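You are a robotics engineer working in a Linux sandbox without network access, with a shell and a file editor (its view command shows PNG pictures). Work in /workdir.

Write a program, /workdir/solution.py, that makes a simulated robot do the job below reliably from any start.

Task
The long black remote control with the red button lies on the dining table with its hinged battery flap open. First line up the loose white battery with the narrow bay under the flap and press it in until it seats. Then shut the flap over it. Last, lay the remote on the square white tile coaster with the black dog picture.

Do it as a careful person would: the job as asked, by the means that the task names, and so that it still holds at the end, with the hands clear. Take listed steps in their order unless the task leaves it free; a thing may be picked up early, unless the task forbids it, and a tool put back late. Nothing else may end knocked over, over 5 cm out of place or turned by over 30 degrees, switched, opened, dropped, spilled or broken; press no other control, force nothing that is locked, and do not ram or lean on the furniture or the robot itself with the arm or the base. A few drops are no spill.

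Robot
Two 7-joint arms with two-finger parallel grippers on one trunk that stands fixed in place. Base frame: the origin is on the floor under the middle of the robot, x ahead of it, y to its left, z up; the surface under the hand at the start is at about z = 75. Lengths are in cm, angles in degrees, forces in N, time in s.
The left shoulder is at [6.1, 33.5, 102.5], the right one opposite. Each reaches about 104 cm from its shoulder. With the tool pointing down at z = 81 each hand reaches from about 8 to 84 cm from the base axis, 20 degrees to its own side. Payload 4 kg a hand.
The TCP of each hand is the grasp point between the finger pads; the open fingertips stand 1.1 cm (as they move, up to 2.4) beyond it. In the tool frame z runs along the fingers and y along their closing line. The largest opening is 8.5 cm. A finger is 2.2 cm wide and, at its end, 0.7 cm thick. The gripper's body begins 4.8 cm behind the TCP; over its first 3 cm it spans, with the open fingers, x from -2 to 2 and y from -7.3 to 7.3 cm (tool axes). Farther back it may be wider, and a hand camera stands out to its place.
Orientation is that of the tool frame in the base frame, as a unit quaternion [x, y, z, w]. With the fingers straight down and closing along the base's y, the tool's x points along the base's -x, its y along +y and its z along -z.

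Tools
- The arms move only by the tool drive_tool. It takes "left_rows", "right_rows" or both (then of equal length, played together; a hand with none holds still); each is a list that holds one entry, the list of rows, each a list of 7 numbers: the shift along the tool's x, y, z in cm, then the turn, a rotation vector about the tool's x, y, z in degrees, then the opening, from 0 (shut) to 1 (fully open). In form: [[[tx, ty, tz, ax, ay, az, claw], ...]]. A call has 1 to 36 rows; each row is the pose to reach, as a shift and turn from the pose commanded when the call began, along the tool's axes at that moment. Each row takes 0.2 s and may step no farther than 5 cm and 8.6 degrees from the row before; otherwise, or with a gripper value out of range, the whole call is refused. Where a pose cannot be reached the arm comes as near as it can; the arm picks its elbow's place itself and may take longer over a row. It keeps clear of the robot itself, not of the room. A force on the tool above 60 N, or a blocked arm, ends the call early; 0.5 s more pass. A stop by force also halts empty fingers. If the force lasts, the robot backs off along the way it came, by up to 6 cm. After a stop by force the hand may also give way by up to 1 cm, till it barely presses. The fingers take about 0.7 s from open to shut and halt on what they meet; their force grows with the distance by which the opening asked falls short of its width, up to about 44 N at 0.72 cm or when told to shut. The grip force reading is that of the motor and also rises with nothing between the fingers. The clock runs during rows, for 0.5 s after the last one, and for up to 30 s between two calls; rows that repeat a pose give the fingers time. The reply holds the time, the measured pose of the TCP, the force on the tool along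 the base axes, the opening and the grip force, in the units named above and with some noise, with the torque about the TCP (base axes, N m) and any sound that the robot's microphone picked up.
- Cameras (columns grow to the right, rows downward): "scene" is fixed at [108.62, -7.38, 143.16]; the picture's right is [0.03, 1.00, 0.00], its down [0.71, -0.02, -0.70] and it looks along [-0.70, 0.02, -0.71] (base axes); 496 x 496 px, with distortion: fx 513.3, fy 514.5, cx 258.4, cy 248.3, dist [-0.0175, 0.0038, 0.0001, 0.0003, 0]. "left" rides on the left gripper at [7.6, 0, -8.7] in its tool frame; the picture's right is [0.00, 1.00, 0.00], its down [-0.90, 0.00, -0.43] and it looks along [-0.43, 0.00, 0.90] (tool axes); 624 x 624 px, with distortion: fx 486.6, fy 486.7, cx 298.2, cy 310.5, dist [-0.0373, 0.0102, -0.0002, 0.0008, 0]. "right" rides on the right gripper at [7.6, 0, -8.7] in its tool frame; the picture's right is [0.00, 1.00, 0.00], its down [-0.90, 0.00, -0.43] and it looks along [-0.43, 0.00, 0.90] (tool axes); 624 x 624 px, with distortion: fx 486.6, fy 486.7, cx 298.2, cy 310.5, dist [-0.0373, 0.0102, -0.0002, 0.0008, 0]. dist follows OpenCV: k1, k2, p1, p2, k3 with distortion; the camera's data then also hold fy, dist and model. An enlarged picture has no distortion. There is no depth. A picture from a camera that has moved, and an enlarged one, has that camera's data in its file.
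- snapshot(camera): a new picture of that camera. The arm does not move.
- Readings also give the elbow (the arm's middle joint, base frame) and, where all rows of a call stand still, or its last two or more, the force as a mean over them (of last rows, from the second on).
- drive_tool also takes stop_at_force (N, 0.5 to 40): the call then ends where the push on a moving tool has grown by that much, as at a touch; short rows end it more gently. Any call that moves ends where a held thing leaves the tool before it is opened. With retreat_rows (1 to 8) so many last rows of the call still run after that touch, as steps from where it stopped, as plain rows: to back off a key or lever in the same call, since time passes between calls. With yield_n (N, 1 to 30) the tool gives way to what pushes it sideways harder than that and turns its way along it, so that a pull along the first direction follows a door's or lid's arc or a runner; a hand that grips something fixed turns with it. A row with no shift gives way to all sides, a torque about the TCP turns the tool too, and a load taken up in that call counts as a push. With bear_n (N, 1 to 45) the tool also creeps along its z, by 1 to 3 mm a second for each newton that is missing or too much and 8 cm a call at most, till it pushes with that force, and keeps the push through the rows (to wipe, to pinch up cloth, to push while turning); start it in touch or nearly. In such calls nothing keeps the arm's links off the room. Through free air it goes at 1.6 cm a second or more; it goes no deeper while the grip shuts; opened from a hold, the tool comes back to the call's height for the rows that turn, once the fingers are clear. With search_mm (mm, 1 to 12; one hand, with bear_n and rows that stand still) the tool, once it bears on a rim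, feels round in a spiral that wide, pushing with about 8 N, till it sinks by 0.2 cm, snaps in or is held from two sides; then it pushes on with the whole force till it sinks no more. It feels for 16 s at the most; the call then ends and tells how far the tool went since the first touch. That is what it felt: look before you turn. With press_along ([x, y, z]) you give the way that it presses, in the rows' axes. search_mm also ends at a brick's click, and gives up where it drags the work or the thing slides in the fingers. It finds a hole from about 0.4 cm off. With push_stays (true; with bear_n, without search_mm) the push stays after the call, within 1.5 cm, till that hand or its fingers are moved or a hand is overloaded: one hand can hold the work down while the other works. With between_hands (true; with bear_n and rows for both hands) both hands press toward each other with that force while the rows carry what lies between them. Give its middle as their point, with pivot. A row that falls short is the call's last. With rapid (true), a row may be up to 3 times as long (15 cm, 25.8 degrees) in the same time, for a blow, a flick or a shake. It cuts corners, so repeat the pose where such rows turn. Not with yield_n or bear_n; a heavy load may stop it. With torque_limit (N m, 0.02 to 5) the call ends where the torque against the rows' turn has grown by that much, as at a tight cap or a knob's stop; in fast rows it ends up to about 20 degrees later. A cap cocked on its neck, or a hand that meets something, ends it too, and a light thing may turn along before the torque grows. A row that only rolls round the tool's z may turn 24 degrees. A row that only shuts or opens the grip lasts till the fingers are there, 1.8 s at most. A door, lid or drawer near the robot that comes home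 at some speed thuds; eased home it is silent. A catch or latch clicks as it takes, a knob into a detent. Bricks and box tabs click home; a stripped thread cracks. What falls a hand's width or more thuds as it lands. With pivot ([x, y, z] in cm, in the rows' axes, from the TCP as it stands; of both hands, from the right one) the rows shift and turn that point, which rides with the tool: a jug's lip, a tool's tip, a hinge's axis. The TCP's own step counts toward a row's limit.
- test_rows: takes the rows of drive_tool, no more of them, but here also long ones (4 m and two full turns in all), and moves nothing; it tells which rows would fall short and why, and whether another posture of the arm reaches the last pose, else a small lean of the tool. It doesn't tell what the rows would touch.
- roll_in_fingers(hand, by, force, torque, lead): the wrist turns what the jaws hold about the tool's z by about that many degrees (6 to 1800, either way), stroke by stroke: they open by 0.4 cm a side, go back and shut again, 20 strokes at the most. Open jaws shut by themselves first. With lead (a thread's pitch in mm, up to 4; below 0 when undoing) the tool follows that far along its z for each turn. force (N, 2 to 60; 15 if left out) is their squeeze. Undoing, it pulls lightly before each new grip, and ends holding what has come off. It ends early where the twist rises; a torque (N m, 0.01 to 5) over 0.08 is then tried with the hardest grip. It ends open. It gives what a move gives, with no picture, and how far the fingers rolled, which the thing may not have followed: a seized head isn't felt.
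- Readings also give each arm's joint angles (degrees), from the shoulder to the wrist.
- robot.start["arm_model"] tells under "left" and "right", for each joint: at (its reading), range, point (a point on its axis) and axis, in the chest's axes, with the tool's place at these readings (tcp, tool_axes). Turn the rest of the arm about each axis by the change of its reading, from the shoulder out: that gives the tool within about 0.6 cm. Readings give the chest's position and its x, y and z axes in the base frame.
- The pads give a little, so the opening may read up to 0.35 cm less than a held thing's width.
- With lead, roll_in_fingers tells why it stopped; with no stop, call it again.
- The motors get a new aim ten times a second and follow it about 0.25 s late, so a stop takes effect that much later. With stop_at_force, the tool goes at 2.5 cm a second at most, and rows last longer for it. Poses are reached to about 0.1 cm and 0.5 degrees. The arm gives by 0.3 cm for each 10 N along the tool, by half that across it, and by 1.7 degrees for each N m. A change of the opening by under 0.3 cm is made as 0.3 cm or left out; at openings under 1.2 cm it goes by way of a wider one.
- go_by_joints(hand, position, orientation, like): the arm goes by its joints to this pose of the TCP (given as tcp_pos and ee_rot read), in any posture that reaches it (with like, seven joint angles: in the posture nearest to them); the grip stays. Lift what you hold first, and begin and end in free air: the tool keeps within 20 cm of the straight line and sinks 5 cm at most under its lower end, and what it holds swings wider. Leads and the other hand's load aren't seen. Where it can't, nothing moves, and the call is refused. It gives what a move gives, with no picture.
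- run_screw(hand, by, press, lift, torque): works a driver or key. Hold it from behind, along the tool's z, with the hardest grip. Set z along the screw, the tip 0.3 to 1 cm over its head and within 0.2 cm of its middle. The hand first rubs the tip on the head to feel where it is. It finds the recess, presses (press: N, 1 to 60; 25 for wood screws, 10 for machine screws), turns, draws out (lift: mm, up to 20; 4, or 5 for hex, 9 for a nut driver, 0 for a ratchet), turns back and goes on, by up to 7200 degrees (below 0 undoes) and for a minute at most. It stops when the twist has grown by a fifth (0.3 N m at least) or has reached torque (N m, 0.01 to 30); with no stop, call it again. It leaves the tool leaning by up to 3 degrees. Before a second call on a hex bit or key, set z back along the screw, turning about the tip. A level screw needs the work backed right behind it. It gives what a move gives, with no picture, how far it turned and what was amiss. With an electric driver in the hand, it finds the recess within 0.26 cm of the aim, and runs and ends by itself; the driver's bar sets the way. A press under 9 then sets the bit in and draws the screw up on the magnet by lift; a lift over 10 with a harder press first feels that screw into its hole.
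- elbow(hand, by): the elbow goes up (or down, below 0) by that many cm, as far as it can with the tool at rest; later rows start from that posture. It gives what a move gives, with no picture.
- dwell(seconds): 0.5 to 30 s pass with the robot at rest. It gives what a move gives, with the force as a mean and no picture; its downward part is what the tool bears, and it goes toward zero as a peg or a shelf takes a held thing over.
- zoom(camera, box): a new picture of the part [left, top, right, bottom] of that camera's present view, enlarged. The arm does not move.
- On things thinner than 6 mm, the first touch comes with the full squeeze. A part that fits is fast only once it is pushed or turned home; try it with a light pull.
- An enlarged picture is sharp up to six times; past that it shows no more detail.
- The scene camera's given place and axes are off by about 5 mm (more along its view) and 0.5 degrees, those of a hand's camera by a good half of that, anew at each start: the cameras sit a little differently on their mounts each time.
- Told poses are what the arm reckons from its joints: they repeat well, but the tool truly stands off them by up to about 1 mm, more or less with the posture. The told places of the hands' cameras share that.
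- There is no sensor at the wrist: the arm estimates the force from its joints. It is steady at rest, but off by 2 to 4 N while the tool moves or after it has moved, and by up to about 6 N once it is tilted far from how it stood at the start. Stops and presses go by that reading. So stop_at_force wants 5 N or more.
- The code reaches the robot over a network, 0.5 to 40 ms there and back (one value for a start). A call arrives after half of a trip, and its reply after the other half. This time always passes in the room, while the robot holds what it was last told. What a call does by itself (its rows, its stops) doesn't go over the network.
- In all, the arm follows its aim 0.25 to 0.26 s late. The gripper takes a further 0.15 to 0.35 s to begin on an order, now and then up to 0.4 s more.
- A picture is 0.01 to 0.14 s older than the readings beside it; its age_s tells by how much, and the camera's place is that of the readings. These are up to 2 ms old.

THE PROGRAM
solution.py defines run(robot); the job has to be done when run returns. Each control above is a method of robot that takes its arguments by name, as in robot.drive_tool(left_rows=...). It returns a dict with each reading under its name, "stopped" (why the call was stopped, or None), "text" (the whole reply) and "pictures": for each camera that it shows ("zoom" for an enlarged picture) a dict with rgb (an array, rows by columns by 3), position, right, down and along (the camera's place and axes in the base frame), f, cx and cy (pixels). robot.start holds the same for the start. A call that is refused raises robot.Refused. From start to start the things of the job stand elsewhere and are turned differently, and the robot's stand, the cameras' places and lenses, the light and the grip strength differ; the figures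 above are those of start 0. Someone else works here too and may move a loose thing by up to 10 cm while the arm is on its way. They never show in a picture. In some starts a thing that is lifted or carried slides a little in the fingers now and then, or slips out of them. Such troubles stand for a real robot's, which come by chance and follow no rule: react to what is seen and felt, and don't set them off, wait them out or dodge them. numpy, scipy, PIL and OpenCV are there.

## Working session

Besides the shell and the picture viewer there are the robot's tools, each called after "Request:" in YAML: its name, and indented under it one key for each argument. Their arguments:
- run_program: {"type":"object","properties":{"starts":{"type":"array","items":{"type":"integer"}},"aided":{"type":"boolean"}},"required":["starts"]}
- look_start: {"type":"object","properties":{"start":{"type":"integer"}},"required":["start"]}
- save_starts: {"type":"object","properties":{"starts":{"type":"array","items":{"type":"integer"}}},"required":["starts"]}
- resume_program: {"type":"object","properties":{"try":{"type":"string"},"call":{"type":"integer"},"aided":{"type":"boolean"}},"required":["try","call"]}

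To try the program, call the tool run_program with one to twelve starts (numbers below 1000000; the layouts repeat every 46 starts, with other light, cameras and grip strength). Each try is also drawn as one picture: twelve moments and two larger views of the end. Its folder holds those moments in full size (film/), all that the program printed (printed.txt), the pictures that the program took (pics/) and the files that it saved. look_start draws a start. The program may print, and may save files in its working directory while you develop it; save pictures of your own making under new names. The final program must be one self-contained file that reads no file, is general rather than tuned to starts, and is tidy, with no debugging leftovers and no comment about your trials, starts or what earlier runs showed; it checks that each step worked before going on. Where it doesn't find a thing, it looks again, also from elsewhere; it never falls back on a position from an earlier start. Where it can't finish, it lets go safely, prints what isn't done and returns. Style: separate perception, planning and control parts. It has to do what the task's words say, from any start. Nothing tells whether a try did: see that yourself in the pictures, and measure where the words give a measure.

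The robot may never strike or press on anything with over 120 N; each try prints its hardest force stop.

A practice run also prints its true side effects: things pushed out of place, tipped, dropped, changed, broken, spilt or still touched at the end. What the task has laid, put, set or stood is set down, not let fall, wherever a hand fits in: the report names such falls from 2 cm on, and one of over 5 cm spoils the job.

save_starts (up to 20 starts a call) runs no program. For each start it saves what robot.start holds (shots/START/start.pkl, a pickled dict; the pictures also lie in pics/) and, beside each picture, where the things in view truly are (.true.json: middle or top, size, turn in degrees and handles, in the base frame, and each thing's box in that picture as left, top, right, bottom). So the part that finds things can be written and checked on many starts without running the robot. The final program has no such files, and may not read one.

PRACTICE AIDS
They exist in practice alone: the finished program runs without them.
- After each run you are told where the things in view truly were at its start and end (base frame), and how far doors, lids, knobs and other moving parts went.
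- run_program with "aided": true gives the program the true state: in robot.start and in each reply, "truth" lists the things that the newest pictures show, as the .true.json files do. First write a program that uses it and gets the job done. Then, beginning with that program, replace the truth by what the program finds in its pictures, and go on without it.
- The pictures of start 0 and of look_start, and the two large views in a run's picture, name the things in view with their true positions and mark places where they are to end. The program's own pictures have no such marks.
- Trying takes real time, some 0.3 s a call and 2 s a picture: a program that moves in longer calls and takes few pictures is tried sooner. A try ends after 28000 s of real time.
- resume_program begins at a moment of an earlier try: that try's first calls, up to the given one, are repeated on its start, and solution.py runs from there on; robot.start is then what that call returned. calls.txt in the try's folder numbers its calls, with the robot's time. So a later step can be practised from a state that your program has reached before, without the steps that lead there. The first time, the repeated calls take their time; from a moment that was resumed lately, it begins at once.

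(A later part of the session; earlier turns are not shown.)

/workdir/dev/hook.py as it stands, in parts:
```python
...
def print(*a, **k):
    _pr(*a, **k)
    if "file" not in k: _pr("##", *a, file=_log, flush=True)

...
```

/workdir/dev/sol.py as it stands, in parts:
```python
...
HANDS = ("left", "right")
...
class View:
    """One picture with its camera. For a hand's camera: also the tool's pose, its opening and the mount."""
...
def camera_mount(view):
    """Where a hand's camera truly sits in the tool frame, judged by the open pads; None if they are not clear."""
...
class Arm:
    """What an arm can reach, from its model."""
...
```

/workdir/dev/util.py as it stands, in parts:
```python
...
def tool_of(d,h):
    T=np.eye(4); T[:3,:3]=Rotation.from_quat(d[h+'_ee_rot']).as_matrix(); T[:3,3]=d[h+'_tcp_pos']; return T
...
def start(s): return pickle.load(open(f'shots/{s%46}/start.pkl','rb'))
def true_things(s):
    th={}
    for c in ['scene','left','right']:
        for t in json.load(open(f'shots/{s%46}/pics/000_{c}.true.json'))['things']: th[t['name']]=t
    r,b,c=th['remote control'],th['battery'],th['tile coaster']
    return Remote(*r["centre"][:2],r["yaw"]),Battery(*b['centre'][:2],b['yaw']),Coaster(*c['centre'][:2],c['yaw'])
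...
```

```bash
cd /workdir; grep " l n=" runs/025_start115/log.txt | sed 's/err=.*tip/tip/' | cut -c1-170; python3 - <<'EOF'
import pickle,re,glob,numpy as np
d=pickle.load(open('shots/115/start.pkl','rb'))
for h in ('left','right'): print(h,d[h+'_joint angles'],d['arm_model'][h]['range'], d[h+'_tcp_pos'])
print()
for f in sorted(glob.glob('runs/02[015]_*/log.txt')+glob.glob('runs/01[6-9]_*/log.txt')):
    J={'l':[],'r':[]}
    for l in open(f):
        m=re.match(r'\s+t=[\d.]+ ([lr]) .* j=\[([^\]]*)\]',l)
        if m: J[m.group(1)].append([int(x) for x in m.group(2).split(',')])
    out=f.split('/')[1]
    for h in 'lr':
        a=np.array(J[h])
        if len(a): out+=f" {h}: j1 {a[:,0].min()}..{a[:,0].max()} j2 {a[:,1].min()}..{a[:,1].max()} j3 {a[:,2].min()}..{a[:,2].max()}"
    print(out, 'refused', sum('refused plan' in l for l in open(f)))
EOF
```

```text
  t=5.4 l n=24 {} p=[52.75, 20.62, 111.6] tip=35.28 j=[123, -21, 102, 92, 6, 60, 32] 
  t=8.4 l n=11 {} p=[55.0, 18.01, 115.05] tip=38.67 j=[142, -5, 113, 97, 28, 49, -40] 
  t=13.8 l n=24 {} p=[54.06, 36.28, 104.9] tip=28.64 j=[134, -24, 137, 84, 1, 71, -113] 
  t=15.3 l n=5 {} p=[54.03, 38.03, 104.04] tip=27.76 j=[128, -22, 137, 91, -6, 62, -115] 
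  t=41.7 l n=24 {} p=[65.1, 21.37, 96.69] tip=20.32 j=[164, -34, 129, 104, 81, 46, -92] 
  t=43.8 l n=8 {} p=[66.16, 19.76, 83.17] tip=6.78 j=[164, -53, 132, 116, 128, 48, -121] 
  t=45.7 l n=6 {} p=[66.07, 19.71, 96.09] tip=19.70 j=[160, -35, 128, 111, 98, 37, -98] 
  t=51.1 l n=24 {} p=[54.49, 37.28, 103.57] tip=27.30 j=[126, -27, 126, 88, 6, 65, -121] 
  t=52.4 l n=4 {} p=[53.99, 37.89, 103.99] tip=27.72 j=[121, -25, 125, 92, 2, 61, -122] 
left [136.6, -47.6, 82.1, 93.4, 47.1, 93.5, 125.6] [[-175.0, 175.0], [-126.0, 126.0], [-175.0, 175.0], [2.0, 145.0], [-175.0, 175.0], [-117.0, 117.0], [-175.0, 175.0]] [46.9, 27.48, 102.76]
right [8.3, 22.9, -32.6, 81.9, 12.3, 78.8, 138.8] [[-175.0, 175.0], [-126.0, 126.0], [-175.0, 175.0], [2.0, 145.0], [-175.0, 175.0], [-117.0, 117.0], [-175.0, 175.0]] [44.73, -10.54, 104.4]

016_start12 l: j1 -40..70 j2 3..76 j3 -42..62 r: j1 -28..29 j2 3..58 j3 -47..23 refused 0
016_start13 l: j1 -14..102 j2 3..94 j3 -53..103 r: j1 -41..17 j2 5..70 j3 -56..-13 refused 0
016_start26 l: j1 -45..23 j2 4..89 j3 -84..16 r: j1 -27..34 j2 4..64 j3 -32..6 refused 0
016_start29 l: j1 -6..63 j2 3..70 j3 -17..56 r: j1 -14..53 j2 3..64 j3 -25..50 refused 0
016_start3 l: j1 -15..51 j2 3..67 j3 -25..48 r: j1 -38..20 j2 4..83 j3 -61..-8 refused 0
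016_start37 l: j1 -64..49 j2 3..86 j3 -116..34 r: j1 -40..29 j2 4..70 j3 -55..-9 refused 2
016_start41 l: j1 -8..29 j2 3..61 j3 -15..24 r: j1 -25..17 j2 4..20 j3 -35..8 refused 0
016_start8 l: j1 -5..87 j2 3..80 j3 -9..137 r: j1 -25..13 j2 4..35 j3 -37..6 refused 0
017_start10 l: j1 -19..41 j2 3..62 j3 -32..20 r: j1 -19..26 j2 3..63 j3 -24..18 refused 0
017_start12 l: j1 -47..60 j2 3..70 j3 -53..55 r: j1 -6..28 j2 3..21 j3 -16..21 refused 0
017_start15 l: j1 -8..40 j2 3..61 j3 -17..33 r: j1 -21..31 j2 3..62 j3 -30..16 refused 0
017_start16 l: j1 -25..17 j2 4..61 j3 -41..7 r: j1 -27..20 j2 4..69 j3 -42..3 refused 0
017_start18 l: j1 -18..23 j2 4..61 j3 -28..12 r: j1 -34..29 j2 4..68 j3 -49..15 refused 0
017_start19 l: j1 -29..47 j2 4..70 j3 -42..8 r: j1 -18..18 j2 4..70 j3 -41..8 refused 0
017_start20 l: j1 -35..53 j2 4..90 j3 -96..52 r: j1 -33..26 j2 3..70 j3 -53..19 refused 0
017_start4 l: j1 -16..29 j2 3..61 j3 -27..23 r: j1 -28..101 j2 4..86 j3 -50..104 refused 0
017_start41 l: j1 -10..70 j2 3..88 j3 -90..59 r: j1 -25..30 j2 3..62 j3 -35..22 refused 0
017_start6 l: j1 -23..44 j2 3..60 j3 -33..32 r: j1 -4..39 j2 3..65 j3 -16..24 refused 0
017_start7 l: j1 -3..58 j2 3..66 j3 -18..54 r: j1 7..64 j2 3..58 j3 9..58 refused 0
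017_start8 l: j1 -13..44 j2 3..80 j3 -24..28 r: j1 -25..14 j2 4..63 j3 -39..4 refused 0
018_start12 l: j1 14..59 j2 3..72 j3 5..55 r: j1 -6..28 j2 3..33 j3 -16..24 refused 0
018_start15 l: j1 -8..41 j2 3..61 j3 -17..38 r: j1 -21..19 j2 3..34 j3 -30..14 refused 0
018_start22 l: j1 -7..31 j2 3..63 j3 -23..30 r: j1 -36..8 j2 4..37 j3 -50..-6 refused 0
018_start23 l: j1 -23..50 j2 4..68 j3 -42..47 r: j1 -16..21 j2 4..34 j3 -27..15 refused 0
018_start38 l: j1 5..45 j2 3..61 j3 0..41 r: j1 -2..30 j2 3..33 j3 -13..26 refused 0
018_start6 l: j1 -23..44 j2 3..60 j3 -33..34 r: j1 -4..29 j2 3..33 j3 -16..25 refused 0
019_start1 l: j1 -30..59 j2 3..68 j3 -42..54 r: j1 -8..26 j2 3..20 j3 -19..19 refused 0
019_start11 l: j1 -12..47 j2 3..65 j3 -22..19 r: j1 -20..26 j2 3..64 j3 -39..15 refused 0
019_start14 l: j1 -36..39 j2 4..65 j3 -54..6 r: j1 -12..73 j2 3..70 j3 -23..59 refused 0
019_start17 l: j1 -22..44 j2 3..64 j3 -32..27 r: j1 -25..102 j2 4..80 j3 -51..93 refused 0
019_start21 l: j1 -36..64 j2 4..66 j3 -50..76 r: j1 -9..31 j2 3..63 j3 -32..25 refused 0
019_start22 l: j1 -6..31 j2 3..64 j3 -22..30 r: j1 -41..23 j2 4..68 j3 -54..-9 refused 0
019_start24 l: j1 -45..50 j2 4..78 j3 -79..47 r: j1 -20..20 j2 4..65 j3 -38..12 refused 0
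019_start25 l: j1 -21..62 j2 3..76 j3 -84..54 r: j1 -20..22 j2 4..64 j3 -30..13 refused 0
019_start27 l: j1 -13..67 j2 3..80 j3 -43..69 r: j1 -6..50 j2 3..34 j3 -16..47 refused 0
019_start28 l: j1 -10..66 j2 3..68 j3 -18..60 r: j1 -20..47 j2 3..88 j3 -63..32 refused 0
019_start30 l: j1 -10..45 j2 3..67 j3 -27..38 r: j1 -34..29 j2 4..65 j3 -55..9 refused 0
019_start5 l: j1 -20..64 j2 4..67 j3 -30..35 r: j1 -20..17 j2 4..20 j3 -29..8 refused 0
020_start15 l: j1 -8..40 j2 3..61 j3 -17..34 r: j1 -22..31 j2 3..62 j3 -30..19 refused 0
020_start22 l: j1 -20..38 j2 3..63 j3 -38..30 r: j1 -42..31 j2 4..66 j3 -56..-5 refused 0
020_start23 l: j1 -10..58 j2 3..69 j3 -16..71 r: j1 -16..27 j2 3..34 j3 -27..22 refused 0
020_start27 l: j1 -17..63 j2 3..80 j3 -44..54 r: j1 -6..26 j2 3..21 j3 -16..19 refused 0
020_start31 l: j1 -10..66 j2 3..71 j3 -28..56 r: j1 -23..14 j2 4..66 j3 -41..5 refused 0
020_start35 l: j1 -10..29 j2 3..59 j3 -22..23 r: j1 -32..18 j2 4..69 j3 -54..9 refused 0
020_start36 l: j1 -7..81 j2 3..67 j3 -14..48 r: j1 -40..82 j2 3..80 j3 -57..71 refused 0
020_start39 l: j1 -10..29 j2 3..61 j3 -19..23 r: j1 -28..17 j2 4..62 j3 -48..7 refused 0
020_start44 l: j1 -30..24 j2 4..68 j3 -44..2 r: j1 -20..27 j2 4..75 j3 -42..17 refused 0
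020_start45 l: j1 -18..24 j2 3..60 j3 -34..18 r: j1 -28..36 j2 4..83 j3 -45..8 refused 0
020_start6 l: j1 -23..44 j2 3..60 j3 -33..38 r: j1 -4..32 j2 3..33 j3 -16..30 refused 0
020_start9 l: j1 -10..36 j2 3..64 j3 -19..26 r: j1 -33..17 j2 4..63 j3 -49..-1 refused 0
021_start12 l: j1 6..59 j2 3..72 j3 -1..55 r: j1 -6..28 j2 3..21 j3 -16..21 refused 0
021_start19 l: j1 -29..47 j2 4..70 j3 -42..7 r: j1 -17..21 j2 4..69 j3 -38..14 refused 0
021_start23 l: j1 -37..50 j2 4..68 j3 -55..46 r: j1 -16..22 j2 4..64 j3 -41..16 refused 0
021_start32 l: j1 -10..103 j2 3..83 j3 -47..94 r: j1 -33..21 j2 4..64 j3 -50..2 refused 0
021_start33 l: j1 -44..30 j2 5..66 j3 -63..8 r: j1 -20..25 j2 4..67 j3 -33..10 refused 0
021_start34 l: j1 -7..35 j2 3..59 j3 -23..29 r: j1 -37..42 j2 5..76 j3 -65..8 refused 0
021_start38 l: j1 -9..45 j2 3..61 j3 -24..39 r: j1 -14..32 j2 3..62 j3 -33..26 refused 0
021_start40 l: j1 -28..21 j2 4..68 j3 -43..6 r: j1 -43..60 j2 4..69 j3 -65..62 refused 0
021_start42 l: j1 -32..55 j2 4..69 j3 -50..57 r: j1 -19..22 j2 4..67 j3 -42..20 refused 0
021_start43 l: j1 -19..26 j2 3..59 j3 -30..18 r: j1 -20..102 j2 4..79 j3 -35..90 refused 0
021_start6 l: j1 -51..18 j2 4..67 j3 -75..5 r: j1 -10..29 j2 3..64 j3 -23..23 refused 0
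021_start9 l: j1 -11..35 j2 3..65 j3 -20..18 r: j1 -53..16 j2 4..66 j3 -76..-5 refused 0
025_start115 l: j1 121..164 j2 -53..-5 j3 102..137 r: j1 -2..29 j2 3..20 j3 -10..23 refused 15
025_start121 l: j1 -8..58 j2 3..69 j3 -19..46 r: j1 -35..29 j2 4..68 j3 -50..10 refused 0
```

```bash
cd /workdir; python3 - <<'EOF'
import pickle,numpy as np
for s in range(46):
    d=pickle.load(open(f'shots/{s}/start.pkl','rb'))
    print(s,*[f"{h[0]} {np.round(d[h+'_joint angles']).astype(int).tolist()} {np.round(d[h+'_tcp_pos']).astype(int).tolist()}" for h in ('left','right')])
EOF
grep -h "test_rows" runs/0[12]*/log.txt | sed 's/.*(row [0-9]*: //; s/; short by.*degrees//' | sort | uniq -c | sort -rn | head -20
```

```text
0 l [8, 21, -31, 82, 11, 80, 141] [44, 12, 106] r [-22, 42, -56, 81, 35, 76, 144] [56, -26, 96]
1 l [-32, 33, -67, 91, 31, 77, 140] [48, 25, 100] r [-2, 33, -40, 77, 21, 77, 141] [52, -15, 100]
2 l [-8, 20, -29, 85, 10, 77, 159] [49, 24, 104] r [3, 22, -37, 85, 13, 78, 140] [44, -12, 104]
3 l [-13, 31, -47, 84, 23, 76, 144] [51, 20, 100] r [-35, 37, -78, 87, 36, 85, 136] [48, -26, 103]
4 l [-14, 32, -49, 85, 24, 75, 142] [51, 20, 100] r [-23, 27, -53, 88, 22, 76, 148] [49, -24, 102]
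5 l [-17, 33, -52, 87, 27, 73, 141] [50, 21, 98] r [-23, 28, -52, 90, 23, 73, 147] [49, -24, 100]
6 l [-24, 30, -58, 88, 26, 76, 144] [49, 24, 101] r [5, 35, -36, 73, 20, 78, 140] [53, -11, 100]
7 l [4, 34, -34, 76, 19, 76, 142] [53, 13, 99] r [40, 39, 70, 90, -38, 77, -145] [53, -34, 96]
8 l [-4, 24, -30, 79, 12, 80, 154] [50, 21, 105] r [-23, 33, -62, 84, 29, 80, 140] [50, -22, 102]
9 l [-4, 20, -43, 87, 14, 78, 140] [44, 15, 105] r [-27, 46, -66, 78, 42, 82, 142] [56, -27, 97]
10 l [-8, 29, -42, 79, 20, 79, 145] [51, 18, 102] r [-3, 20, -41, 86, 14, 79, 141] [44, -14, 105]
11 l [-8, 33, -43, 86, 24, 70, 142] [51, 18, 96] r [-11, 33, -47, 85, 25, 73, 141] [51, -19, 98]
12 l [30, 35, 68, 84, -33, 83, -141] [52, 41, 101] r [0, 32, -38, 75, 19, 80, 144] [52, -15, 102]
13 l [-6, 28, -34, 87, 16, 70, 149] [51, 20, 98] r [-41, 37, -83, 89, 37, 86, 137] [47, -28, 104]
14 l [-27, 48, -71, 77, 45, 85, 139] [57, 27, 98] r [-8, 32, -45, 80, 22, 78, 143] [51, -18, 101]
15 l [-6, 28, -38, 77, 17, 81, 148] [51, 18, 104] r [-26, 27, -54, 90, 22, 75, 149] [48, -25, 101]
16 l [-20, 27, -54, 80, 22, 83, 147] [49, 23, 106] r [-20, 44, -57, 77, 37, 78, 144] [57, -25, 96]
17 l [-21, 39, -52, 79, 31, 76, 149] [56, 27, 97] r [-23, 32, -63, 80, 28, 84, 141] [50, -22, 105]
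18 l [-11, 33, -50, 80, 25, 78, 140] [51, 18, 101] r [-8, 32, -45, 81, 23, 76, 142] [52, -17, 100]
19 l [-26, 30, -59, 88, 26, 77, 144] [49, 24, 101] r [-13, 33, -51, 83, 26, 76, 140] [51, -19, 100]
20 l [-22, 24, -50, 82, 18, 82, 152] [48, 25, 106] r [1, 33, -40, 73, 21, 81, 141] [53, -13, 102]
21 l [-35, 43, -69, 89, 41, 76, 142] [52, 30, 96] r [7, 22, -33, 81, 12, 80, 140] [45, -11, 106]
22 l [2, 30, -28, 82, 14, 72, 148] [52, 17, 99] r [-34, 35, -76, 85, 34, 86, 138] [48, -25, 105]
23 l [-16, 21, -37, 87, 13, 77, 158] [48, 26, 104] r [-13, 33, -49, 86, 26, 72, 141] [51, -19, 98]
24 l [-3, 34, -40, 82, 22, 72, 141] [52, 16, 97] r [-18, 29, -49, 88, 23, 73, 146] [49, -23, 100]
25 l [0, 33, -39, 75, 21, 79, 141] [53, 14, 101] r [-24, 28, -53, 89, 22, 75, 148] [48, -25, 101]
26 l [-8, 34, -43, 86, 24, 70, 141] [51, 18, 96] r [-19, 32, -56, 85, 27, 78, 141] [50, -21, 101]
27 l [-4, 24, -31, 78, 12, 81, 153] [50, 20, 105] r [-2, 19, -39, 85, 12, 80, 143] [43, -15, 106]
28 l [37, 37, 60, 87, -32, 75, -154] [55, 31, 96] r [-2, 33, -40, 76, 21, 78, 142] [52, -15, 101]
29 l [0, 31, -38, 72, 19, 82, 144] [52, 15, 104] r [37, 28, 64, 84, -25, 83, -153] [51, -35, 104]
30 l [-2, 21, -24, 80, 9, 80, 158] [50, 22, 106] r [-15, 29, -50, 80, 22, 80, 145] [50, -20, 103]
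31 l [-8, 27, -38, 81, 16, 77, 150] [51, 20, 103] r [-21, 28, -57, 79, 23, 85, 146] [49, -23, 106]
32 l [4, 29, -27, 77, 13, 77, 149] [52, 16, 102] r [-30, 44, -63, 84, 40, 77, 144] [55, -30, 95]
33 l [-31, 50, -74, 81, 48, 84, 138] [56, 29, 96] r [-18, 34, -53, 90, 28, 71, 140] [50, -21, 97]
34 l [6, 34, -30, 78, 17, 73, 144] [53, 13, 98] r [-32, 36, -75, 85, 34, 86, 137] [48, -25, 104]
35 l [-2, 34, -43, 77, 23, 77, 140] [52, 14, 100] r [-16, 28, -52, 77, 22, 84, 146] [50, -21, 106]
36 l [-10, 23, -35, 82, 13, 80, 155] [49, 23, 105] r [-40, 37, -82, 89, 36, 86, 137] [47, -28, 104]
37 l [14, 20, -23, 80, 8, 81, 144] [45, 11, 106] r [-40, 36, -82, 88, 35, 87, 138] [47, -28, 105]
38 l [30, 28, 51, 88, -22, 74, -156] [52, 35, 100] r [8, 34, -33, 69, 18, 81, 141] [53, -11, 102]
39 l [-7, 30, -40, 84, 19, 73, 146] [51, 19, 99] r [-18, 34, -53, 90, 28, 71, 140] [50, -21, 97]
40 l [-16, 34, -57, 80, 28, 81, 139] [51, 19, 102] r [-31, 33, -69, 88, 31, 81, 140] [48, -25, 103]
41 l [-9, 26, -36, 85, 16, 74, 151] [50, 21, 101] r [-25, 37, -57, 86, 32, 74, 144] [53, -26, 97]
42 l [-37, 27, -67, 88, 25, 82, 149] [46, 28, 105] r [-2, 35, -39, 82, 22, 71, 140] [52, -15, 96]
43 l [-19, 29, -54, 80, 23, 83, 146] [50, 22, 105] r [-19, 32, -54, 89, 27, 72, 142] [50, -22, 98]
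44 l [-26, 37, -60, 86, 33, 76, 142] [52, 26, 98] r [-1, 34, -40, 76, 21, 78, 141] [53, -14, 100]
45 l [-8, 32, -44, 82, 23, 74, 142] [51, 17, 99] r [-18, 31, -52, 87, 25, 74, 143] [50, -22, 99]
     15 joint 1 at its end (1 is at the shoulder); another posture of the arm reaches the last pose)
      2 joint 7 at its end (1 is at the shoulder); another posture of the arm reaches the last pose)
```

Request:
save_starts:
  starts: [2000,2001,2002,2003,2004,2005,2006,2007,2008,2009,2010,2011,2012,2013,2014,2015,2016,2017,2018,2019]

```text
shots/2000: start.pkl, pics/000_scene.true.json, pics/000_right.true.json, pics/000_left.true.json
shots/2001: start.pkl, pics/000_scene.true.json, pics/000_right.true.json, pics/000_left.true.json
shots/2002: start.pkl, pics/000_scene.true.json, pics/000_right.true.json, pics/000_left.true.json
shots/2003: start.pkl, pics/000_scene.true.json, pics/000_right.true.json, pics/000_left.true.json
shots/2004: start.pkl, pics/000_scene.true.json, pics/000_right.true.json, pics/000_left.true.json
shots/2005: start.pkl, pics/000_scene.true.json, pics/000_right.true.json, pics/000_left.true.json
shots/2006: start.pkl, pics/000_scene.true.json, pics/000_right.true.json, pics/000_left.true.json
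shots/2007: start.pkl, pics/000_scene.true.json, pics/000_right.true.json, pics/000_left.true.json
shots/2008: start.pkl, pics/000_scene.true.json, pics/000_right.true.json, pics/000_left.true.json
shots/2009: start.pkl, pics/000_scene.true.json, pics/000_right.true.json, pics/000_left.true.json
shots/2010: start.pkl, pics/000_scene.true.json, pics/000_right.true.json, pics/000_left.true.json
shots/2011: start.pkl, pics/000_scene.true.json, pics/000_right.true.json, pics/000_left.true.json
shots/2012: start.pkl, pics/000_scene.true.json, pics/000_right.true.json, pics/000_left.true.json
shots/2013: start.pkl, pics/000_scene.true.json, pics/000_right.true.json, pics/000_left.true.json
shots/2014: start.pkl, pics/000_scene.true.json, pics/000_right.true.json, pics/000_left.true.json
shots/2015: start.pkl, pics/000_scene.true.json, pics/000_right.true.json, pics/000_left.true.json
shots/2016: start.pkl, pics/000_scene.true.json, pics/000_right.true.json, pics/000_left.true.json
shots/2017: start.pkl, pics/000_scene.true.json, pics/000_right.true.json, pics/000_left.true.json
shots/2018: start.pkl, pics/000_scene.true.json, pics/000_right.true.json, pics/000_left.true.json
shots/2019: start.pkl, pics/000_scene.true.json, pics/000_right.true.json, pics/000_left.true.json
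```

Request:
save_starts:
  starts: [2020,2021,2022,2023,2024,2025,2026,2027,2028,2029,2030,2031,2032,2033,2034,2035,2036,2037,2038,2039]

```text
shots/2020: start.pkl, pics/000_scene.true.json, pics/000_right.true.json, pics/000_left.true.json
shots/2021: start.pkl, pics/000_scene.true.json, pics/000_right.true.json, pics/000_left.true.json
shots/2022: start.pkl, pics/000_scene.true.json, pics/000_right.true.json, pics/000_left.true.json
shots/2023: start.pkl, pics/000_scene.true.json, pics/000_right.true.json, pics/000_left.true.json
shots/2024: start.pkl, pics/000_scene.true.json, pics/000_right.true.json, pics/000_left.true.json
shots/2025: start.pkl, pics/000_scene.true.json, pics/000_right.true.json, pics/000_left.true.json
shots/2026: start.pkl, pics/000_scene.true.json, pics/000_right.true.json, pics/000_left.true.json
shots/2027: start.pkl, pics/000_scene.true.json, pics/000_right.true.json, pics/000_left.true.json
shots/2028: start.pkl, pics/000_scene.true.json, pics/000_right.true.json, pics/000_left.true.json
shots/2029: start.pkl, pics/000_scene.true.json, pics/000_right.true.json, pics/000_left.true.json
shots/2030: start.pkl, pics/000_scene.true.json, pics/000_right.true.json, pics/000_left.true.json
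shots/2031: start.pkl, pics/000_scene.true.json, pics/000_right.true.json, pics/000_left.true.json
shots/2032: start.pkl, pics/000_scene.true.json, pics/000_right.true.json, pics/000_left.true.json
shots/2033: start.pkl, pics/000_scene.true.json, pics/000_right.true.json, pics/000_left.true.json
shots/2034: start.pkl, pics/000_scene.true.json, pics/000_right.true.json, pics/000_left.true.json
shots/2035: start.pkl, pics/000_scene.true.json, pics/000_right.true.json, pics/000_left.true.json
shots/2036: start.pkl, pics/000_scene.true.json, pics/000_right.true.json, pics/000_left.true.json
shots/2037: start.pkl, pics/000_scene.true.json, pics/000_right.true.json, pics/000_left.true.json
shots/2038: start.pkl, pics/000_scene.true.json, pics/000_right.true.json, pics/000_left.true.json
shots/2039: start.pkl, pics/000_scene.true.json, pics/000_right.true.json, pics/000_left.true.json
```

Request:
save_starts:
  starts: [2040,2041,2042,2043,2044,2045,2046,2047,2048,2049,2050,2051,2052,2053,2054,2055,2056,2057,2058,2059]

```text
shots/2040: start.pkl, pics/000_scene.true.json, pics/000_right.true.json, pics/000_left.true.json
shots/2041: start.pkl, pics/000_scene.true.json, pics/000_right.true.json, pics/000_left.true.json
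shots/2042: start.pkl, pics/000_scene.true.json, pics/000_right.true.json, pics/000_left.true.json
shots/2043: start.pkl, pics/000_scene.true.json, pics/000_right.true.json, pics/000_left.true.json
shots/2044: start.pkl, pics/000_scene.true.json, pics/000_right.true.json, pics/000_left.true.json
shots/2045: start.pkl, pics/000_scene.true.json, pics/000_right.true.json, pics/000_left.true.json
shots/2046: start.pkl, pics/000_scene.true.json, pics/000_right.true.json, pics/000_left.true.json
shots/2047: start.pkl, pics/000_scene.true.json, pics/000_right.true.json, pics/000_left.true.json
shots/2048: start.pkl, pics/000_scene.true.json, pics/000_right.true.json, pics/000_left.true.json
shots/2049: start.pkl, pics/000_scene.true.json, pics/000_right.true.json, pics/000_left.true.json
shots/2050: start.pkl, pics/000_scene.true.json, pics/000_right.true.json, pics/000_left.true.json
shots/2051: start.pkl, pics/000_scene.true.json, pics/000_right.true.json, pics/000_left.true.json
shots/2052: start.pkl, pics/000_scene.true.json, pics/000_right.true.json, pics/000_left.true.json
shots/2053: start.pkl, pics/000_scene.true.json, pics/000_right.true.json, pics/000_left.true.json
shots/2054: start.pkl, pics/000_scene.true.json, pics/000_right.true.json, pics/000_left.true.json
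shots/2055: start.pkl, pics/000_scene.true.json, pics/000_right.true.json, pics/000_left.true.json
shots/2056: start.pkl, pics/000_scene.true.json, pics/000_right.true.json, pics/000_left.true.json
shots/2057: start.pkl, pics/000_scene.true.json, pics/000_right.true.json, pics/000_left.true.json
shots/2058: start.pkl, pics/000_scene.true.json, pics/000_right.true.json, pics/000_left.true.json
shots/2059: start.pkl, pics/000_scene.true.json, pics/000_right.true.json, pics/000_left.true.json
```

```bash
cd /workdir; cat > dev/t_post.py <<'EOF'
from util import *
for s in list(range(2000,2060))+[115]:
    d=pickle.load(open(f'shots/{s}/start.pkl','rb'))
    th={}
    for c in ['scene','left','right']:
        for t in json.load(open(f'shots/{s}/pics/000_{c}.true.json'))['things']: th[t['name']]=t
    r0,b0,c0=true_things(s)
    dev=max(np.hypot(th[n]['centre'][0]-t.x,th[n]['centre'][1]-t.y) for n,t in (('remote control',r0),('battery',b0),('tile coaster',c0)) if n in th)
    ms=[camera_mount(View(d['pictures'][h],tool_of(d,h),d[h+'_finger_gap'])) is not None for h in HANDS]
    print(s,s%46,*[f"{h[0]} {np.round(d[h+'_joint angles']).astype(int).tolist()} {np.round(d[h+'_tcp_pos']).astype(int).tolist()}" for h in ('left','right')],round(dev,1),'' if all(ms) else ms, [round(Arm(d,h).span,1) for h in HANDS] if abs(Arm(d,'left').span-72)>0.3 or abs(Arm(d,'right').span-72)>.3 else '')
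EOF
python3 dev/t_post.py
```

```text
2000 22 l [-16, 27, -42, 92, 19, 69, 150] [49, 24, 98] r [-32, 44, -66, 83, 40, 79, 144] [55, -30, 96] 0.0 [False, True] 
2001 23 l [-8, 25, -35, 83, 14, 77, 152] [50, 21, 103] r [-14, 33, -50, 87, 26, 72, 141] [51, -20, 98] 0.0  
2002 24 l [-4, 32, -41, 78, 20, 78, 143] [52, 16, 101] r [-16, 32, -49, 88, 25, 71, 143] [50, -21, 98] 0.1  
2003 25 l [-4, 30, -39, 76, 18, 81, 146] [52, 17, 104] r [-17, 38, -53, 83, 31, 74, 142] [54, -22, 96] 0.0  
2004 26 l [12, 21, -26, 80, 10, 81, 142] [45, 11, 106] r [-26, 32, -67, 82, 30, 84, 140] [49, -23, 105] 0.0  
2005 27 l [-16, 24, -39, 90, 16, 71, 154] [49, 24, 100] r [-32, 36, -76, 86, 35, 85, 136] [48, -25, 104] 0.1 [False, True] 
2006 28 l [-29, 29, -60, 90, 25, 76, 146] [48, 26, 101] r [-22, 33, -62, 83, 29, 82, 140] [50, -22, 103] 0.0  
2007 29 l [3, 28, -27, 78, 13, 76, 150] [52, 17, 102] r [-39, 35, -80, 87, 34, 87, 139] [47, -27, 105] 0.0  
2008 30 l [-13, 20, -33, 85, 11, 78, 160] [48, 25, 105] r [-23, 44, -59, 79, 37, 78, 144] [57, -27, 96] 0.0  
2009 31 l [-25, 40, -72, 87, 39, 80, 131] [50, 21, 99] r [-11, 30, -48, 77, 22, 83, 144] [51, -19, 105] 0.0  
2010 32 l [-6, 32, -45, 76, 22, 81, 142] [52, 16, 103] r [-18, 31, -54, 84, 25, 78, 142] [50, -21, 101] 0.1  
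2011 33 l [-15, 26, -40, 90, 17, 71, 152] [49, 24, 100] r [-26, 44, -61, 80, 39, 78, 144] [56, -28, 96] 0.0  
2012 34 l [-14, 32, -50, 85, 25, 74, 142] [51, 20, 99] r [-42, 37, -84, 90, 37, 86, 136] [46, -28, 104] 0.0 [True, False] 
2013 35 l [6, 30, -28, 73, 14, 80, 147] [53, 14, 102] r [-23, 37, -56, 82, 31, 77, 145] [54, -25, 99] 0.0  
2014 36 l [-6, 28, -35, 84, 16, 74, 149] [51, 19, 100] r [-27, 43, -63, 80, 38, 80, 145] [56, -28, 97] 0.0  
2015 37 l [5, 32, -29, 77, 15, 75, 146] [52, 14, 100] r [-29, 33, -71, 80, 31, 88, 140] [49, -24, 106] 0.0  
2016 38 l [-31, 36, -54, 81, 30, 78, 155] [55, 33, 99] r [7, 36, -32, 75, 19, 74, 141] [53, -11, 97] 0.0  
2017 39 l [-31, 28, -60, 91, 25, 75, 147] [47, 27, 101] r [-14, 33, -50, 86, 26, 74, 141] [51, -20, 99] 0.0  
2018 40 l [-13, 34, -48, 89, 26, 69, 140] [51, 20, 96] r [-33, 33, -72, 86, 31, 84, 140] [48, -26, 104] 0.0  
2019 41 l [-23, 31, -58, 85, 26, 79, 143] [49, 23, 102] r [-17, 31, -49, 90, 24, 70, 144] [50, -22, 97] 0.0  
2020 42 l [-14, 22, -37, 88, 14, 74, 156] [48, 25, 102] r [-20, 29, -50, 89, 23, 73, 146] [49, -23, 99] 0.1  
2021 43 l [-24, 39, -70, 84, 36, 82, 133] [50, 21, 101] r [-14, 32, -51, 82, 24, 78, 142] [51, -19, 101] 0.0  
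2022 44 l [-35, 31, -68, 91, 29, 78, 144] [47, 27, 102] r [0, 33, -36, 79, 19, 74, 143] [52, -15, 99] 0.0  
2023 45 l [-3, 17, -37, 88, 10, 78, 146] [43, 16, 106] r [-24, 33, -56, 81, 28, 80, 147] [52, -26, 102] 0.0  
2024 0 l [-14, 33, -48, 89, 25, 69, 142] [50, 20, 96] r [-41, 42, -74, 88, 41, 81, 144] [51, -34, 98] 0.0  
2025 1 l [29, 29, 46, 84, -21, 76, -162] [53, 33, 101] r [-8, 31, -46, 76, 22, 81, 143] [52, -17, 103] 0.0  
2026 2 l [-15, 18, -33, 86, 10, 79, 162] [47, 27, 106] r [8, 36, -30, 76, 18, 72, 141] [53, -11, 96] 0.0 [False, True] 
2027 3 l [-8, 32, -42, 86, 23, 70, 142] [51, 18, 97] r [-13, 33, -49, 86, 25, 73, 141] [51, -19, 98] 0.0  
2028 4 l [6, 35, -31, 78, 18, 72, 142] [53, 12, 97] r [-27, 44, -62, 80, 38, 79, 144] [56, -28, 97] 0.0  
2029 5 l [-9, 26, -35, 89, 16, 70, 152] [50, 22, 99] r [-17, 30, -48, 90, 23, 70, 146] [49, -22, 98] 0.0  
2030 6 l [-26, 33, -45, 83, 24, 74, 159] [54, 32, 99] r [0, 20, -38, 84, 12, 80, 142] [44, -14, 106] 0.0  
2031 7 l [1, 30, -28, 84, 14, 70, 149] [52, 17, 98] r [-33, 35, -76, 84, 34, 86, 138] [48, -25, 105] 0.0  
2032 8 l [16, 20, -19, 80, 6, 81, 145] [45, 11, 106] r [-25, 44, -62, 78, 39, 80, 143] [56, -27, 97] 0.1  
2033 9 l [4, 28, -26, 75, 12, 80, 150] [52, 16, 103] r [-23, 28, -51, 92, 23, 70, 147] [48, -25, 98] 0.0  
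2034 10 l [-25, 32, -60, 90, 28, 74, 142] [49, 24, 99] r [-17, 31, -49, 90, 24, 70, 144] [50, -22, 98] 0.0  
2035 11 l [-17, 25, -41, 92, 18, 69, 152] [49, 25, 99] r [-18, 29, -48, 89, 23, 72, 146] [49, -23, 99] 0.1  
2036 12 l [30, 25, 55, 86, -21, 80, -154] [50, 37, 104] r [-8, 34, -46, 84, 25, 72, 140] [51, -17, 97] 0.0  
2037 13 l [0, 20, -37, 86, 12, 78, 142] [44, 14, 105] r [-22, 44, -58, 78, 37, 78, 144] [57, -26, 96] 0.0  
2038 14 l [-17, 19, -54, 89, 15, 80, 142] [42, 18, 106] r [4, 22, -36, 85, 14, 77, 139] [44, -12, 104] 0.1  
2039 15 l [-14, 22, -37, 88, 14, 74, 156] [48, 25, 102] r [-23, 28, -53, 88, 22, 76, 148] [49, -24, 102] 0.0  
2040 16 l [-24, 29, -58, 84, 24, 81, 145] [49, 24, 104] r [-14, 33, -50, 87, 26, 73, 141] [51, -20, 98] 0.0  
2041 17 l [1, 30, -29, 84, 15, 69, 148] [51, 17, 97] r [-33, 39, -63, 81, 35, 80, 150] [54, -32, 100] 0.0  
2042 18 l [-7, 29, -41, 77, 19, 81, 146] [51, 18, 104] r [-16, 28, -52, 78, 22, 84, 146] [50, -21, 106] 0.0 [False, True] 
2043 19 l [-18, 42, -51, 76, 32, 77, 147] [57, 25, 96] r [-20, 40, -54, 81, 33, 75, 144] [55, -25, 96] 0.0  
2044 20 l [-31, 26, -59, 88, 22, 80, 150] [47, 27, 104] r [-8, 33, -45, 83, 23, 74, 142] [51, -18, 99] 0.0  
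2045 21 l [-30, 40, -71, 84, 38, 82, 138] [52, 26, 100] r [-20, 33, -58, 86, 29, 77, 140] [50, -21, 100] 0.0  
2046 22 l [0, 29, -33, 78, 16, 78, 147] [52, 17, 102] r [-20, 34, -57, 88, 29, 74, 140] [50, -22, 98] 0.0  
2047 23 l [-6, 24, -32, 81, 13, 78, 153] [50, 21, 104] r [-4, 33, -41, 80, 22, 75, 142] [52, -16, 99] 0.0  
2048 24 l [0, 19, -36, 85, 11, 80, 143] [44, 15, 106] r [-41, 37, -83, 89, 36, 86, 137] [47, -28, 104] 0.1 [True, False] 
2049 25 l [-24, 42, -71, 88, 40, 79, 129] [50, 21, 98] r [-18, 30, -56, 78, 25, 85, 143] [50, -21, 106] 0.0  
2050 26 l [4, 34, -33, 77, 19, 74, 142] [53, 13, 98] r [-41, 37, -83, 90, 37, 86, 136] [47, -28, 104] 0.0  
2051 27 l [-10, 23, -35, 82, 13, 80, 155] [49, 23, 105] r [-28, 43, -62, 81, 38, 79, 146] [55, -29, 97] 0.0  
2052 28 l [-30, 28, -62, 87, 24, 80, 147] [48, 26, 104] r [-2, 34, -41, 78, 22, 76, 141] [52, -15, 100] 0.0  
2053 29 l [-1, 30, -35, 78, 17, 77, 146] [52, 16, 101] r [-42, 39, -72, 82, 37, 85, 150] [52, -35, 102] 0.0  
2054 30 l [-27, 31, -60, 92, 28, 73, 143] [48, 25, 99] r [-20, 42, -54, 76, 34, 78, 146] [57, -26, 97] 0.1  
2055 31 l [-14, 31, -45, 90, 23, 69, 145] [50, 21, 97] r [-14, 34, -50, 87, 27, 72, 140] [51, -20, 97] 0.0  
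2056 32 l [-1, 33, -41, 73, 21, 81, 141] [52, 14, 103] r [-32, 41, -62, 84, 36, 77, 148] [54, -31, 97] 0.1 [True, False] 
2057 33 l [-11, 29, -42, 87, 20, 72, 146] [50, 20, 99] r [-10, 32, -48, 81, 24, 77, 142] [51, -18, 101] 0.0  
2058 34 l [-8, 34, -43, 87, 24, 69, 142] [51, 18, 96] r [-16, 32, -49, 89, 25, 70, 143] [50, -21, 97] 0.0  
2059 35 l [-13, 33, -48, 87, 25, 71, 142] [51, 20, 97] r [-20, 28, -51, 87, 22, 75, 147] [49, -23, 101] 0.0  
115 23 l [137, -48, 82, 93, 47, 94, 126] [47, 27, 103] r [8, 23, -33, 82, 12, 79, 139] [45, -11, 104] 0.0 [True, False] 
```

```bash
cd /workdir; cat src/b_see.py | sed -n 1,300p
```

```text
# ======================================================================================
# Perception
# ======================================================================================

CELL = 0.25                              # size of a pixel in a top view
AREA_X, AREA_Y = (35.0, 110.0), (-65.0, 65.0)
CLUTTER_TOP = 16.0                       # how high over the table other things are looked for
FLAP_GUESSES = (FLAP_OPEN, 75.0, 35.0, 0.0)
COMPASS = np.array([cosd(np.arange(0, 180, 15)), sind(np.arange(0, 180, 15))])


class View:
    """One picture with its camera. For a hand's camera: also the tool's pose, its opening and the mount."""

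    def __init__(self, picture, tool=None, gap=None, mount=None):
        self.rgb = picture["rgb"]
        self.origin = np.asarray(picture["position"], float) if mount is None else carry(tool, mount)
        self.axes = np.array([picture["right"], picture["down"], picture["along"]], float)
        self.focal = np.array([picture["f"], picture.get("fy", picture["f"])], float)
        self.centre = np.array([picture["cx"], picture["cy"]], float)
        self.lens = np.zeros(5) if picture.get("dist") is None else np.asarray(picture["dist"], float)
        self.tool, self.gap = tool, gap
        self.slack = 1.0 if mount is None else 0.3      # how far a thing may be from where it shows
        palm = box((-2.2, 2.2), (-3.8, 3.8), (-8.0, -4.8))
        self.hidden = self.cover([] if tool is None else placed(finger_shape(gap) + [palm], tool),
                                 margin=0.6 if mount is None else 0.08)

    def depth(self, points):
        return np.maximum((np.asarray(points) - self.origin) @ self.axes[2], 0.3)

    def project(self, points):
        x, y = np.moveaxis((np.asarray(points) - self.origin) @ self.axes[:2].T, -1, 0) / self.depth(points)
        k1, k2, p1, p2, k3 = self.lens
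        r2 = np.minimum(x * x + y * y, 1.5)
        gain = 1 + r2 * (k1 + r2 * (k2 + r2 * k3))
        bent = np.stack([x * gain + 2 * p1 * x * y + p2 * (r2 + 2 * x * x),
                         y * gain + 2 * p2 * x * y + p1 * (r2 + 2 * y * y)], -1)
        return bent * self.focal + self.centre

    def scale(self, points):
        """Pixels per cm at these points."""
        return self.focal[0] / self.depth(points)

    def cover(self, shape, margin):
        """Mask of the pixels that a shape, grown by margin, covers."""
        mask = np.zeros(self.rgb.shape[:2], np.uint8)
        for part in shape:
            outline = cv2.convexHull(np.clip(self.project(part), -20000, 20000).astype(np.int32))
            cv2.fillConvexPoly(mask, outline, 1)
            cv2.polylines(mask, [outline], True, 1, int(2 * margin * self.scale(part).min()) + 1)
        return mask.astype(np.float32)

    def sees(self, points, hidden=0.0):
        return sample(np.maximum(self.hidden, hidden), self.project(points), outside=1.0) == 0

    def at(self, image, points):
        return sample(image, self.project(points))

    @cached_property
    def log_rgb(self):
        return np.log(cv2.GaussianBlur(self.rgb.astype(np.float32), (0, 0), 0.9) + 8.0)

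    @cached_property
    def warmth(self):
        """High on wood, lit or in shadow; near zero on black and white things."""
        return self.log_rgb[..., 0] - self.log_rgb[..., 2]

    @cached_property
    def blackness(self):
        return -self.warmth - 0.35 * self.log_rgb[..., 0]

    @cached_property
    def whiteness(self):
        return self.log_rgb[..., 2]

    @cached_property
    def hue(self):
        return self.log_rgb[..., 0] - self.log_rgb[..., 1]

    @cached_property
    def table_tint(self):
        """The warmth and the hue of the bare table in this picture."""
        grid = table_grid(0.0, 1.0)
        grid = grid[self.sees(grid)]
        warmth = self.at(self.warmth, grid)
        if np.sum(warmth > 0.7) < 10:
            return np.inf, 0.0
        level = max(np.percentile(warmth, 70), 0.8)
        return level, np.median(self.at(self.hue, grid)[warmth > min(level, warmth.max()) - 0.2])

    @cached_property
    def wood(self):
        """Mask of the pixels that show bare table."""
        warmth, hue = self.table_tint
        wood = (self.warmth > warmth - 0.35) & (np.abs(self.hue - hue) < 0.3) & (self.hidden == 0)
        return cv2.morphologyEx(wood.astype(np.float32), cv2.MORPH_OPEN, np.ones((5, 5)))

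    @cached_property
    def redness(self):
        red, green, blue = np.moveaxis(self.log_rgb, -1, 0)
        return red - green - 0.6 * np.maximum(green - blue, 0)


def sample(image, pixels, outside=None):
    """Image values at real-valued pixel places, in any array shape."""
    flat = np.asarray(pixels).reshape(-1, 2)
    border = {"mode": "nearest"} if outside is None else {"mode": "constant", "cval": outside}
    return ndimage.map_coordinates(image, flat[:, ::-1].T, order=1, **border).reshape(np.shape(pixels)[:-1])


def table_grid(height, cell=CELL):
    x, y = np.meshgrid(np.arange(*AREA_X, cell), np.arange(*AREA_Y, cell), indexing="ij")
    return np.stack([x, y, np.full_like(x, TABLE_Z + height)], -1)


# ---- fitting a shape's outline to the edges in a picture -----------------------------

@dataclass
class Fit:
    values: np.ndarray
    match: float                         # share of the visible outline that lies on an edge, the worst way round
    seen: float                          # share of the outline that is visible

    @property
    def quality(self):
        return self.match * self.seen ** 0.3


def outline_points(view, shape, spacing):
    """Points on a shape's outline, as weights of two corners each, with their outward normals."""
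    polygons, first, second, share, normals, owner = [], [], [], [], [], []
    offset = 0
    for index, part in enumerate(shape):
        pixels = view.project(part)
        ring = cv2.convexHull(pixels.astype(np.float32), returnPoints=False)[:, 0]
        ahead = np.roll(ring, -1)
        edges = pixels[ahead] - pixels[ring]
        lengths = np.maximum(np.linalg.norm(edges, axis=1), 1e-6)
        outward = np.c_[edges[:, 1], -edges[:, 0]] / lengths[:, None]
        polygons.append((outward, np.sum(outward * pixels[ring], axis=1)))
        ends = np.cumsum(lengths)
        count = int(np.clip(ends[-1] / (spacing * view.scale(part).mean()), 4, 400))
        walk = (np.arange(count) + 0.5) * ends[-1] / count
        edge = np.searchsorted(ends, walk)
        first.append(ring[edge] + offset)
        second.append(ahead[edge] + offset)
        share.append(1 - (ends[edge] - walk) / lengths[edge])
        normals.append(outward[edge])
        owner.append(np.full(count, index))
        offset += len(part)
    first, second, share, normals, owner = map(np.concatenate, (first, second, share, normals, owner))
    corners = np.vstack(shape)
    points = corners[first] + share[:, None] * (corners[second] - corners[first])
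    beside = view.project(points) + normals * (0.15 * view.scale(points))[:, None]
    free = np.ones(len(points), bool)
    for index, (outward, limits) in enumerate(polygons):
        free &= (owner == index) | np.any(beside @ outward.T > limits, axis=1)
    return first[free], second[free], share[free, None], normals[free]


def find_edges(image, blind, pixels, normals, reach, either_way):
    """Along each normal: where the image falls off (or, either way, changes) most near the pixel, and by how much."""
    steps = np.arange(-np.ceil(reach.max()) - 3, np.ceil(reach.max()) + 4)
    places = pixels[:, None] + normals[:, None] * steps[:, None]
    profile, unseen = sample(image, places), sample(blind, places, outside=1.0) > 0
    fall = profile[:, :-4] + profile[:, 1:-3] - profile[:, 3:-1] - profile[:, 4:]
    fall = np.where(unseen[:, :-4] | unseen[:, 4:], 0.0, np.abs(fall) if either_way else fall / 2)
    steps = steps[2:-2]
    score = np.minimum(fall, 0.5 + 0.3 * fall) * np.exp(-0.5 * (steps / reach[:, None]) ** 2)
    peak = (fall[:, 1:-1] >= fall[:, :-2]) & (fall[:, 1:-1] >= fall[:, 2:]) & (np.abs(steps[1:-1]) <= reach[:, None])
    best = np.argmax(np.where(peak, score[:, 1:-1], -1.0), axis=1) + 1
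    rows = np.arange(len(pixels))
    before, top, after = (fall[rows, best + k] for k in (-1, 0, 1))
    fine = np.clip(0.5 * (after - before) / np.maximum(2 * top - before - after, 1e-6), -0.5, 0.5)
    return steps[best] + fine, np.where(peak[rows, best - 1], top, 0.0)


def edge_terms(view, image, blind, shape_of, values, doubt, width, spacing, either_way):
    """For points on the outline: if they are seen, their normals, the nearest edges, and how the values move them."""
    first, second, share, normals = outline_points(view, shape_of(values), spacing)

    def points_at(trial):
        corners = np.vstack(shape_of(trial))
        return corners[first] + share * (corners[second] - corners[first])

    points = points_at(values)
    pixels, scale = view.project(points), view.scale(points)
    span = np.maximum(width * scale, 2.5)
    offset, contrast = find_edges(image, blind, pixels, normals, span, either_way)
    slopes = np.stack([np.sum((view.project(points_at(values + nudge)) - pixels) * normals, axis=1) / 0.01 / scale
                       for nudge in np.diag(0.01 * doubt)], axis=1)
    return view.sees(points, blind), normals, offset / scale, contrast, slopes, 0.3 * span / scale, scale


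def fit_outline(sights, shape_of, guess, doubt, reach, spacing=0.3, either_way=False):
    """Adjust the values behind shape_of until the shape's outline runs where the images fall off.

    sights holds (view, image, mask of blind pixels) for each picture; doubt says how far each value may be off,
    reach how far (cm) to search for edges at first.
    """
    guess, doubt = np.array(guess, float), np.array(doubt, float)
    values, fit = guess.copy(), Fit(guess, 0.0, 0.0)
    finest = 0.15 if len(sights) == 1 else 0.4           # several cameras never quite agree
    for width in np.geomspace(reach, finest, 4).repeat(2):
        terms = [edge_terms(*sight, shape_of, values, doubt, width, spacing, either_way) for sight in sights]
        seen, normals, offset, contrast, slopes, spread, scale = map(np.concatenate, zip(*terms))
        if seen.sum() < 8:
            return Fit(values, 0.0, 0.0)
        trust = seen * np.clip(contrast / 0.25, 0, 1) ** 2
        step = np.zeros(len(values))
        for _ in range(4):
            weight = trust / (spread ** 2 + (offset - slopes @ step) ** 2)
            step = np.linalg.solve(slopes.T @ (slopes * weight[:, None]) + np.eye(len(values)),
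                                   slopes.T @ (weight * offset) - (values - guess) / doubt)
        values = values + step * doubt
        on_edge = (contrast > 0.12) & (np.abs(offset - slopes @ step) < np.maximum(finest / 1.5, 1.5 / scale))
        facing = np.abs(normals[seen] @ COMPASS) ** 3
        fit = Fit(values, float(np.min(on_edge[seen] @ facing / (facing.sum(axis=0) + 0.5))), float(seen.mean()))
    return fit


def fit_thing(views, thing, reach, doubt=None, hidden=0.0, either_way=False):
    """Refine the fields of a thing that doubt names, in one view or several together. Returns the thing and its fit."""
    doubt = doubt or {"x": 2.0, "y": 2.0, "yaw": 20.0}
    sights = [(view, view.blackness if isinstance(thing, Remote) else view.whiteness, np.maximum(view.hidden, hidden))
              for view in views]

    def changed(values):
        return replace(thing, **dict(zip(doubt, map(float, values))))

    fit = fit_outline(sights, lambda values: changed(values).shape, [getattr(thing, name) for name in doubt],
                      list(doubt.values()), reach, 0.15 if isinstance(thing, Battery) else 0.3, either_way)
    return changed(fit.values), fit


def camera_mount(view):
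    """Where a hand's camera truly sits in the tool frame, judged by the open pads; None if they are not clear."""
    view.hidden = view.cover(placed(finger_shape(view.gap)[2:], view.tool), margin=0.1)
    light = cv2.GaussianBlur(view.rgb[..., 0].astype(np.float32), (0, 0), 0.9)
    fit = fit_outline([(view, -2 * light / light.mean(), view.hidden)],
                      lambda off: placed(pad_shape(view.gap), view.tool @ frame(-off)),
                      np.zeros(3), (0.5, 0.5, 0.5), 0.8, spacing=0.08)
    return carry(inverse(view.tool), view.origin) + fit.values if fit.match > 0.6 else None


# ---- finding the three things ----------------------------------------------------------

def peaks(score, radius, count):
    """Indices of the highest local maxima of a map."""
    top = (score == ndimage.maximum_filter(score, size=2 * radius + 1)) & (score > 0)
    spots = np.argwhere(top)
    return spots[np.argsort(-score[top])[:count]]


def bright_rectangles(view, length, width, height, hidden, count):
    """Likely places (x, y, yaw) of a bright rectangle that lies at this height over the table."""
    grid = table_grid(height)
    white = cv2.GaussianBlur(view.at(view.whiteness, grid), (0, 0), 0.8)
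    seen = cv2.erode(view.sees(grid, hidden).astype(np.float32), np.ones((3, 3)))
    rise = np.stack(np.gradient(white))
    rise *= seen / np.maximum(np.linalg.norm(rise, axis=0), 0.12)
    size = int(np.hypot(length, width) / 2 / CELL) + 2
    yaws = np.arange(0, 90 if length == width else 180, 7.5)
    scores = []
    for yaw in yaws:
        kernel = np.zeros((2, 2 * size + 1, 2 * size + 1), np.float32)
        for side, (out, span) in enumerate([(length, width), (width, length)] * 2):
            normal, along = (np.array([cosd(a), sind(a)]) for a in (yaw + 90 * side, yaw + 90 * side + 90))
            for step in np.arange(-span / 2 + CELL / 2, span / 2, CELL):
                i, j = np.round((normal * out / 2 + along * step) / CELL).astype(int) + size
                kernel[:, i, j] -= normal * CELL / (2 * (length + width))
        scores.append(sum(cv2.filter2D(rise[k], -1, kernel[k], borderType=cv2.BORDER_CONSTANT) for k in (0, 1)))
    best = np.max(scores, axis=0)
    return [(*grid[i, j, :2], yaws[np.argmax([score[i, j] for score in scores])])
            for i, j in peaks(best - 0.2, 8, count)]


def patch(pose, xs, ys, z, count=9):
    """A grid of points on a level rectangle in a thing's frame."""
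    return carry(pose, box(np.linspace(*xs, count), np.linspace(*ys, count), (z,)))


REMOTE_FACE = np.vstack([patch(np.eye(4), (-3, 3), (-3.3, 5.0), 2.0), patch(np.eye(4), (-3, 3), (-8.2, -4.5), 0.4, 5)])


def looks_white(view, inside, around, hidden):
    """Are the points inside brighter in blue and less warm than those around them?"""
    inside, around = inside[view.sees(inside, hidden)], around[view.sees(around, hidden)]
    if len(inside) < 10 or len(around) < 10:
        return False
    contrast = np.percentile(view.at(view.whiteness, inside), 60) - np.percentile(view.at(view.whiteness, around), 40)
    return contrast > 0.4 and np.median(view.at(view.warmth, inside)) < 0.65


def is_battery(view, battery, fit, hidden=0.0):
    inside = patch(battery.pose, (-2.0, 2.0), (-0.25, 0.25), 0.2)
    around = patch(battery.pose, (-4.0, 4.0), (-2.5, 2.5), -BATTERY_RADIUS)
    return fit.match > 0.7 and fit.seen > 0.55 and looks_white(view, inside, around, hidden)
```

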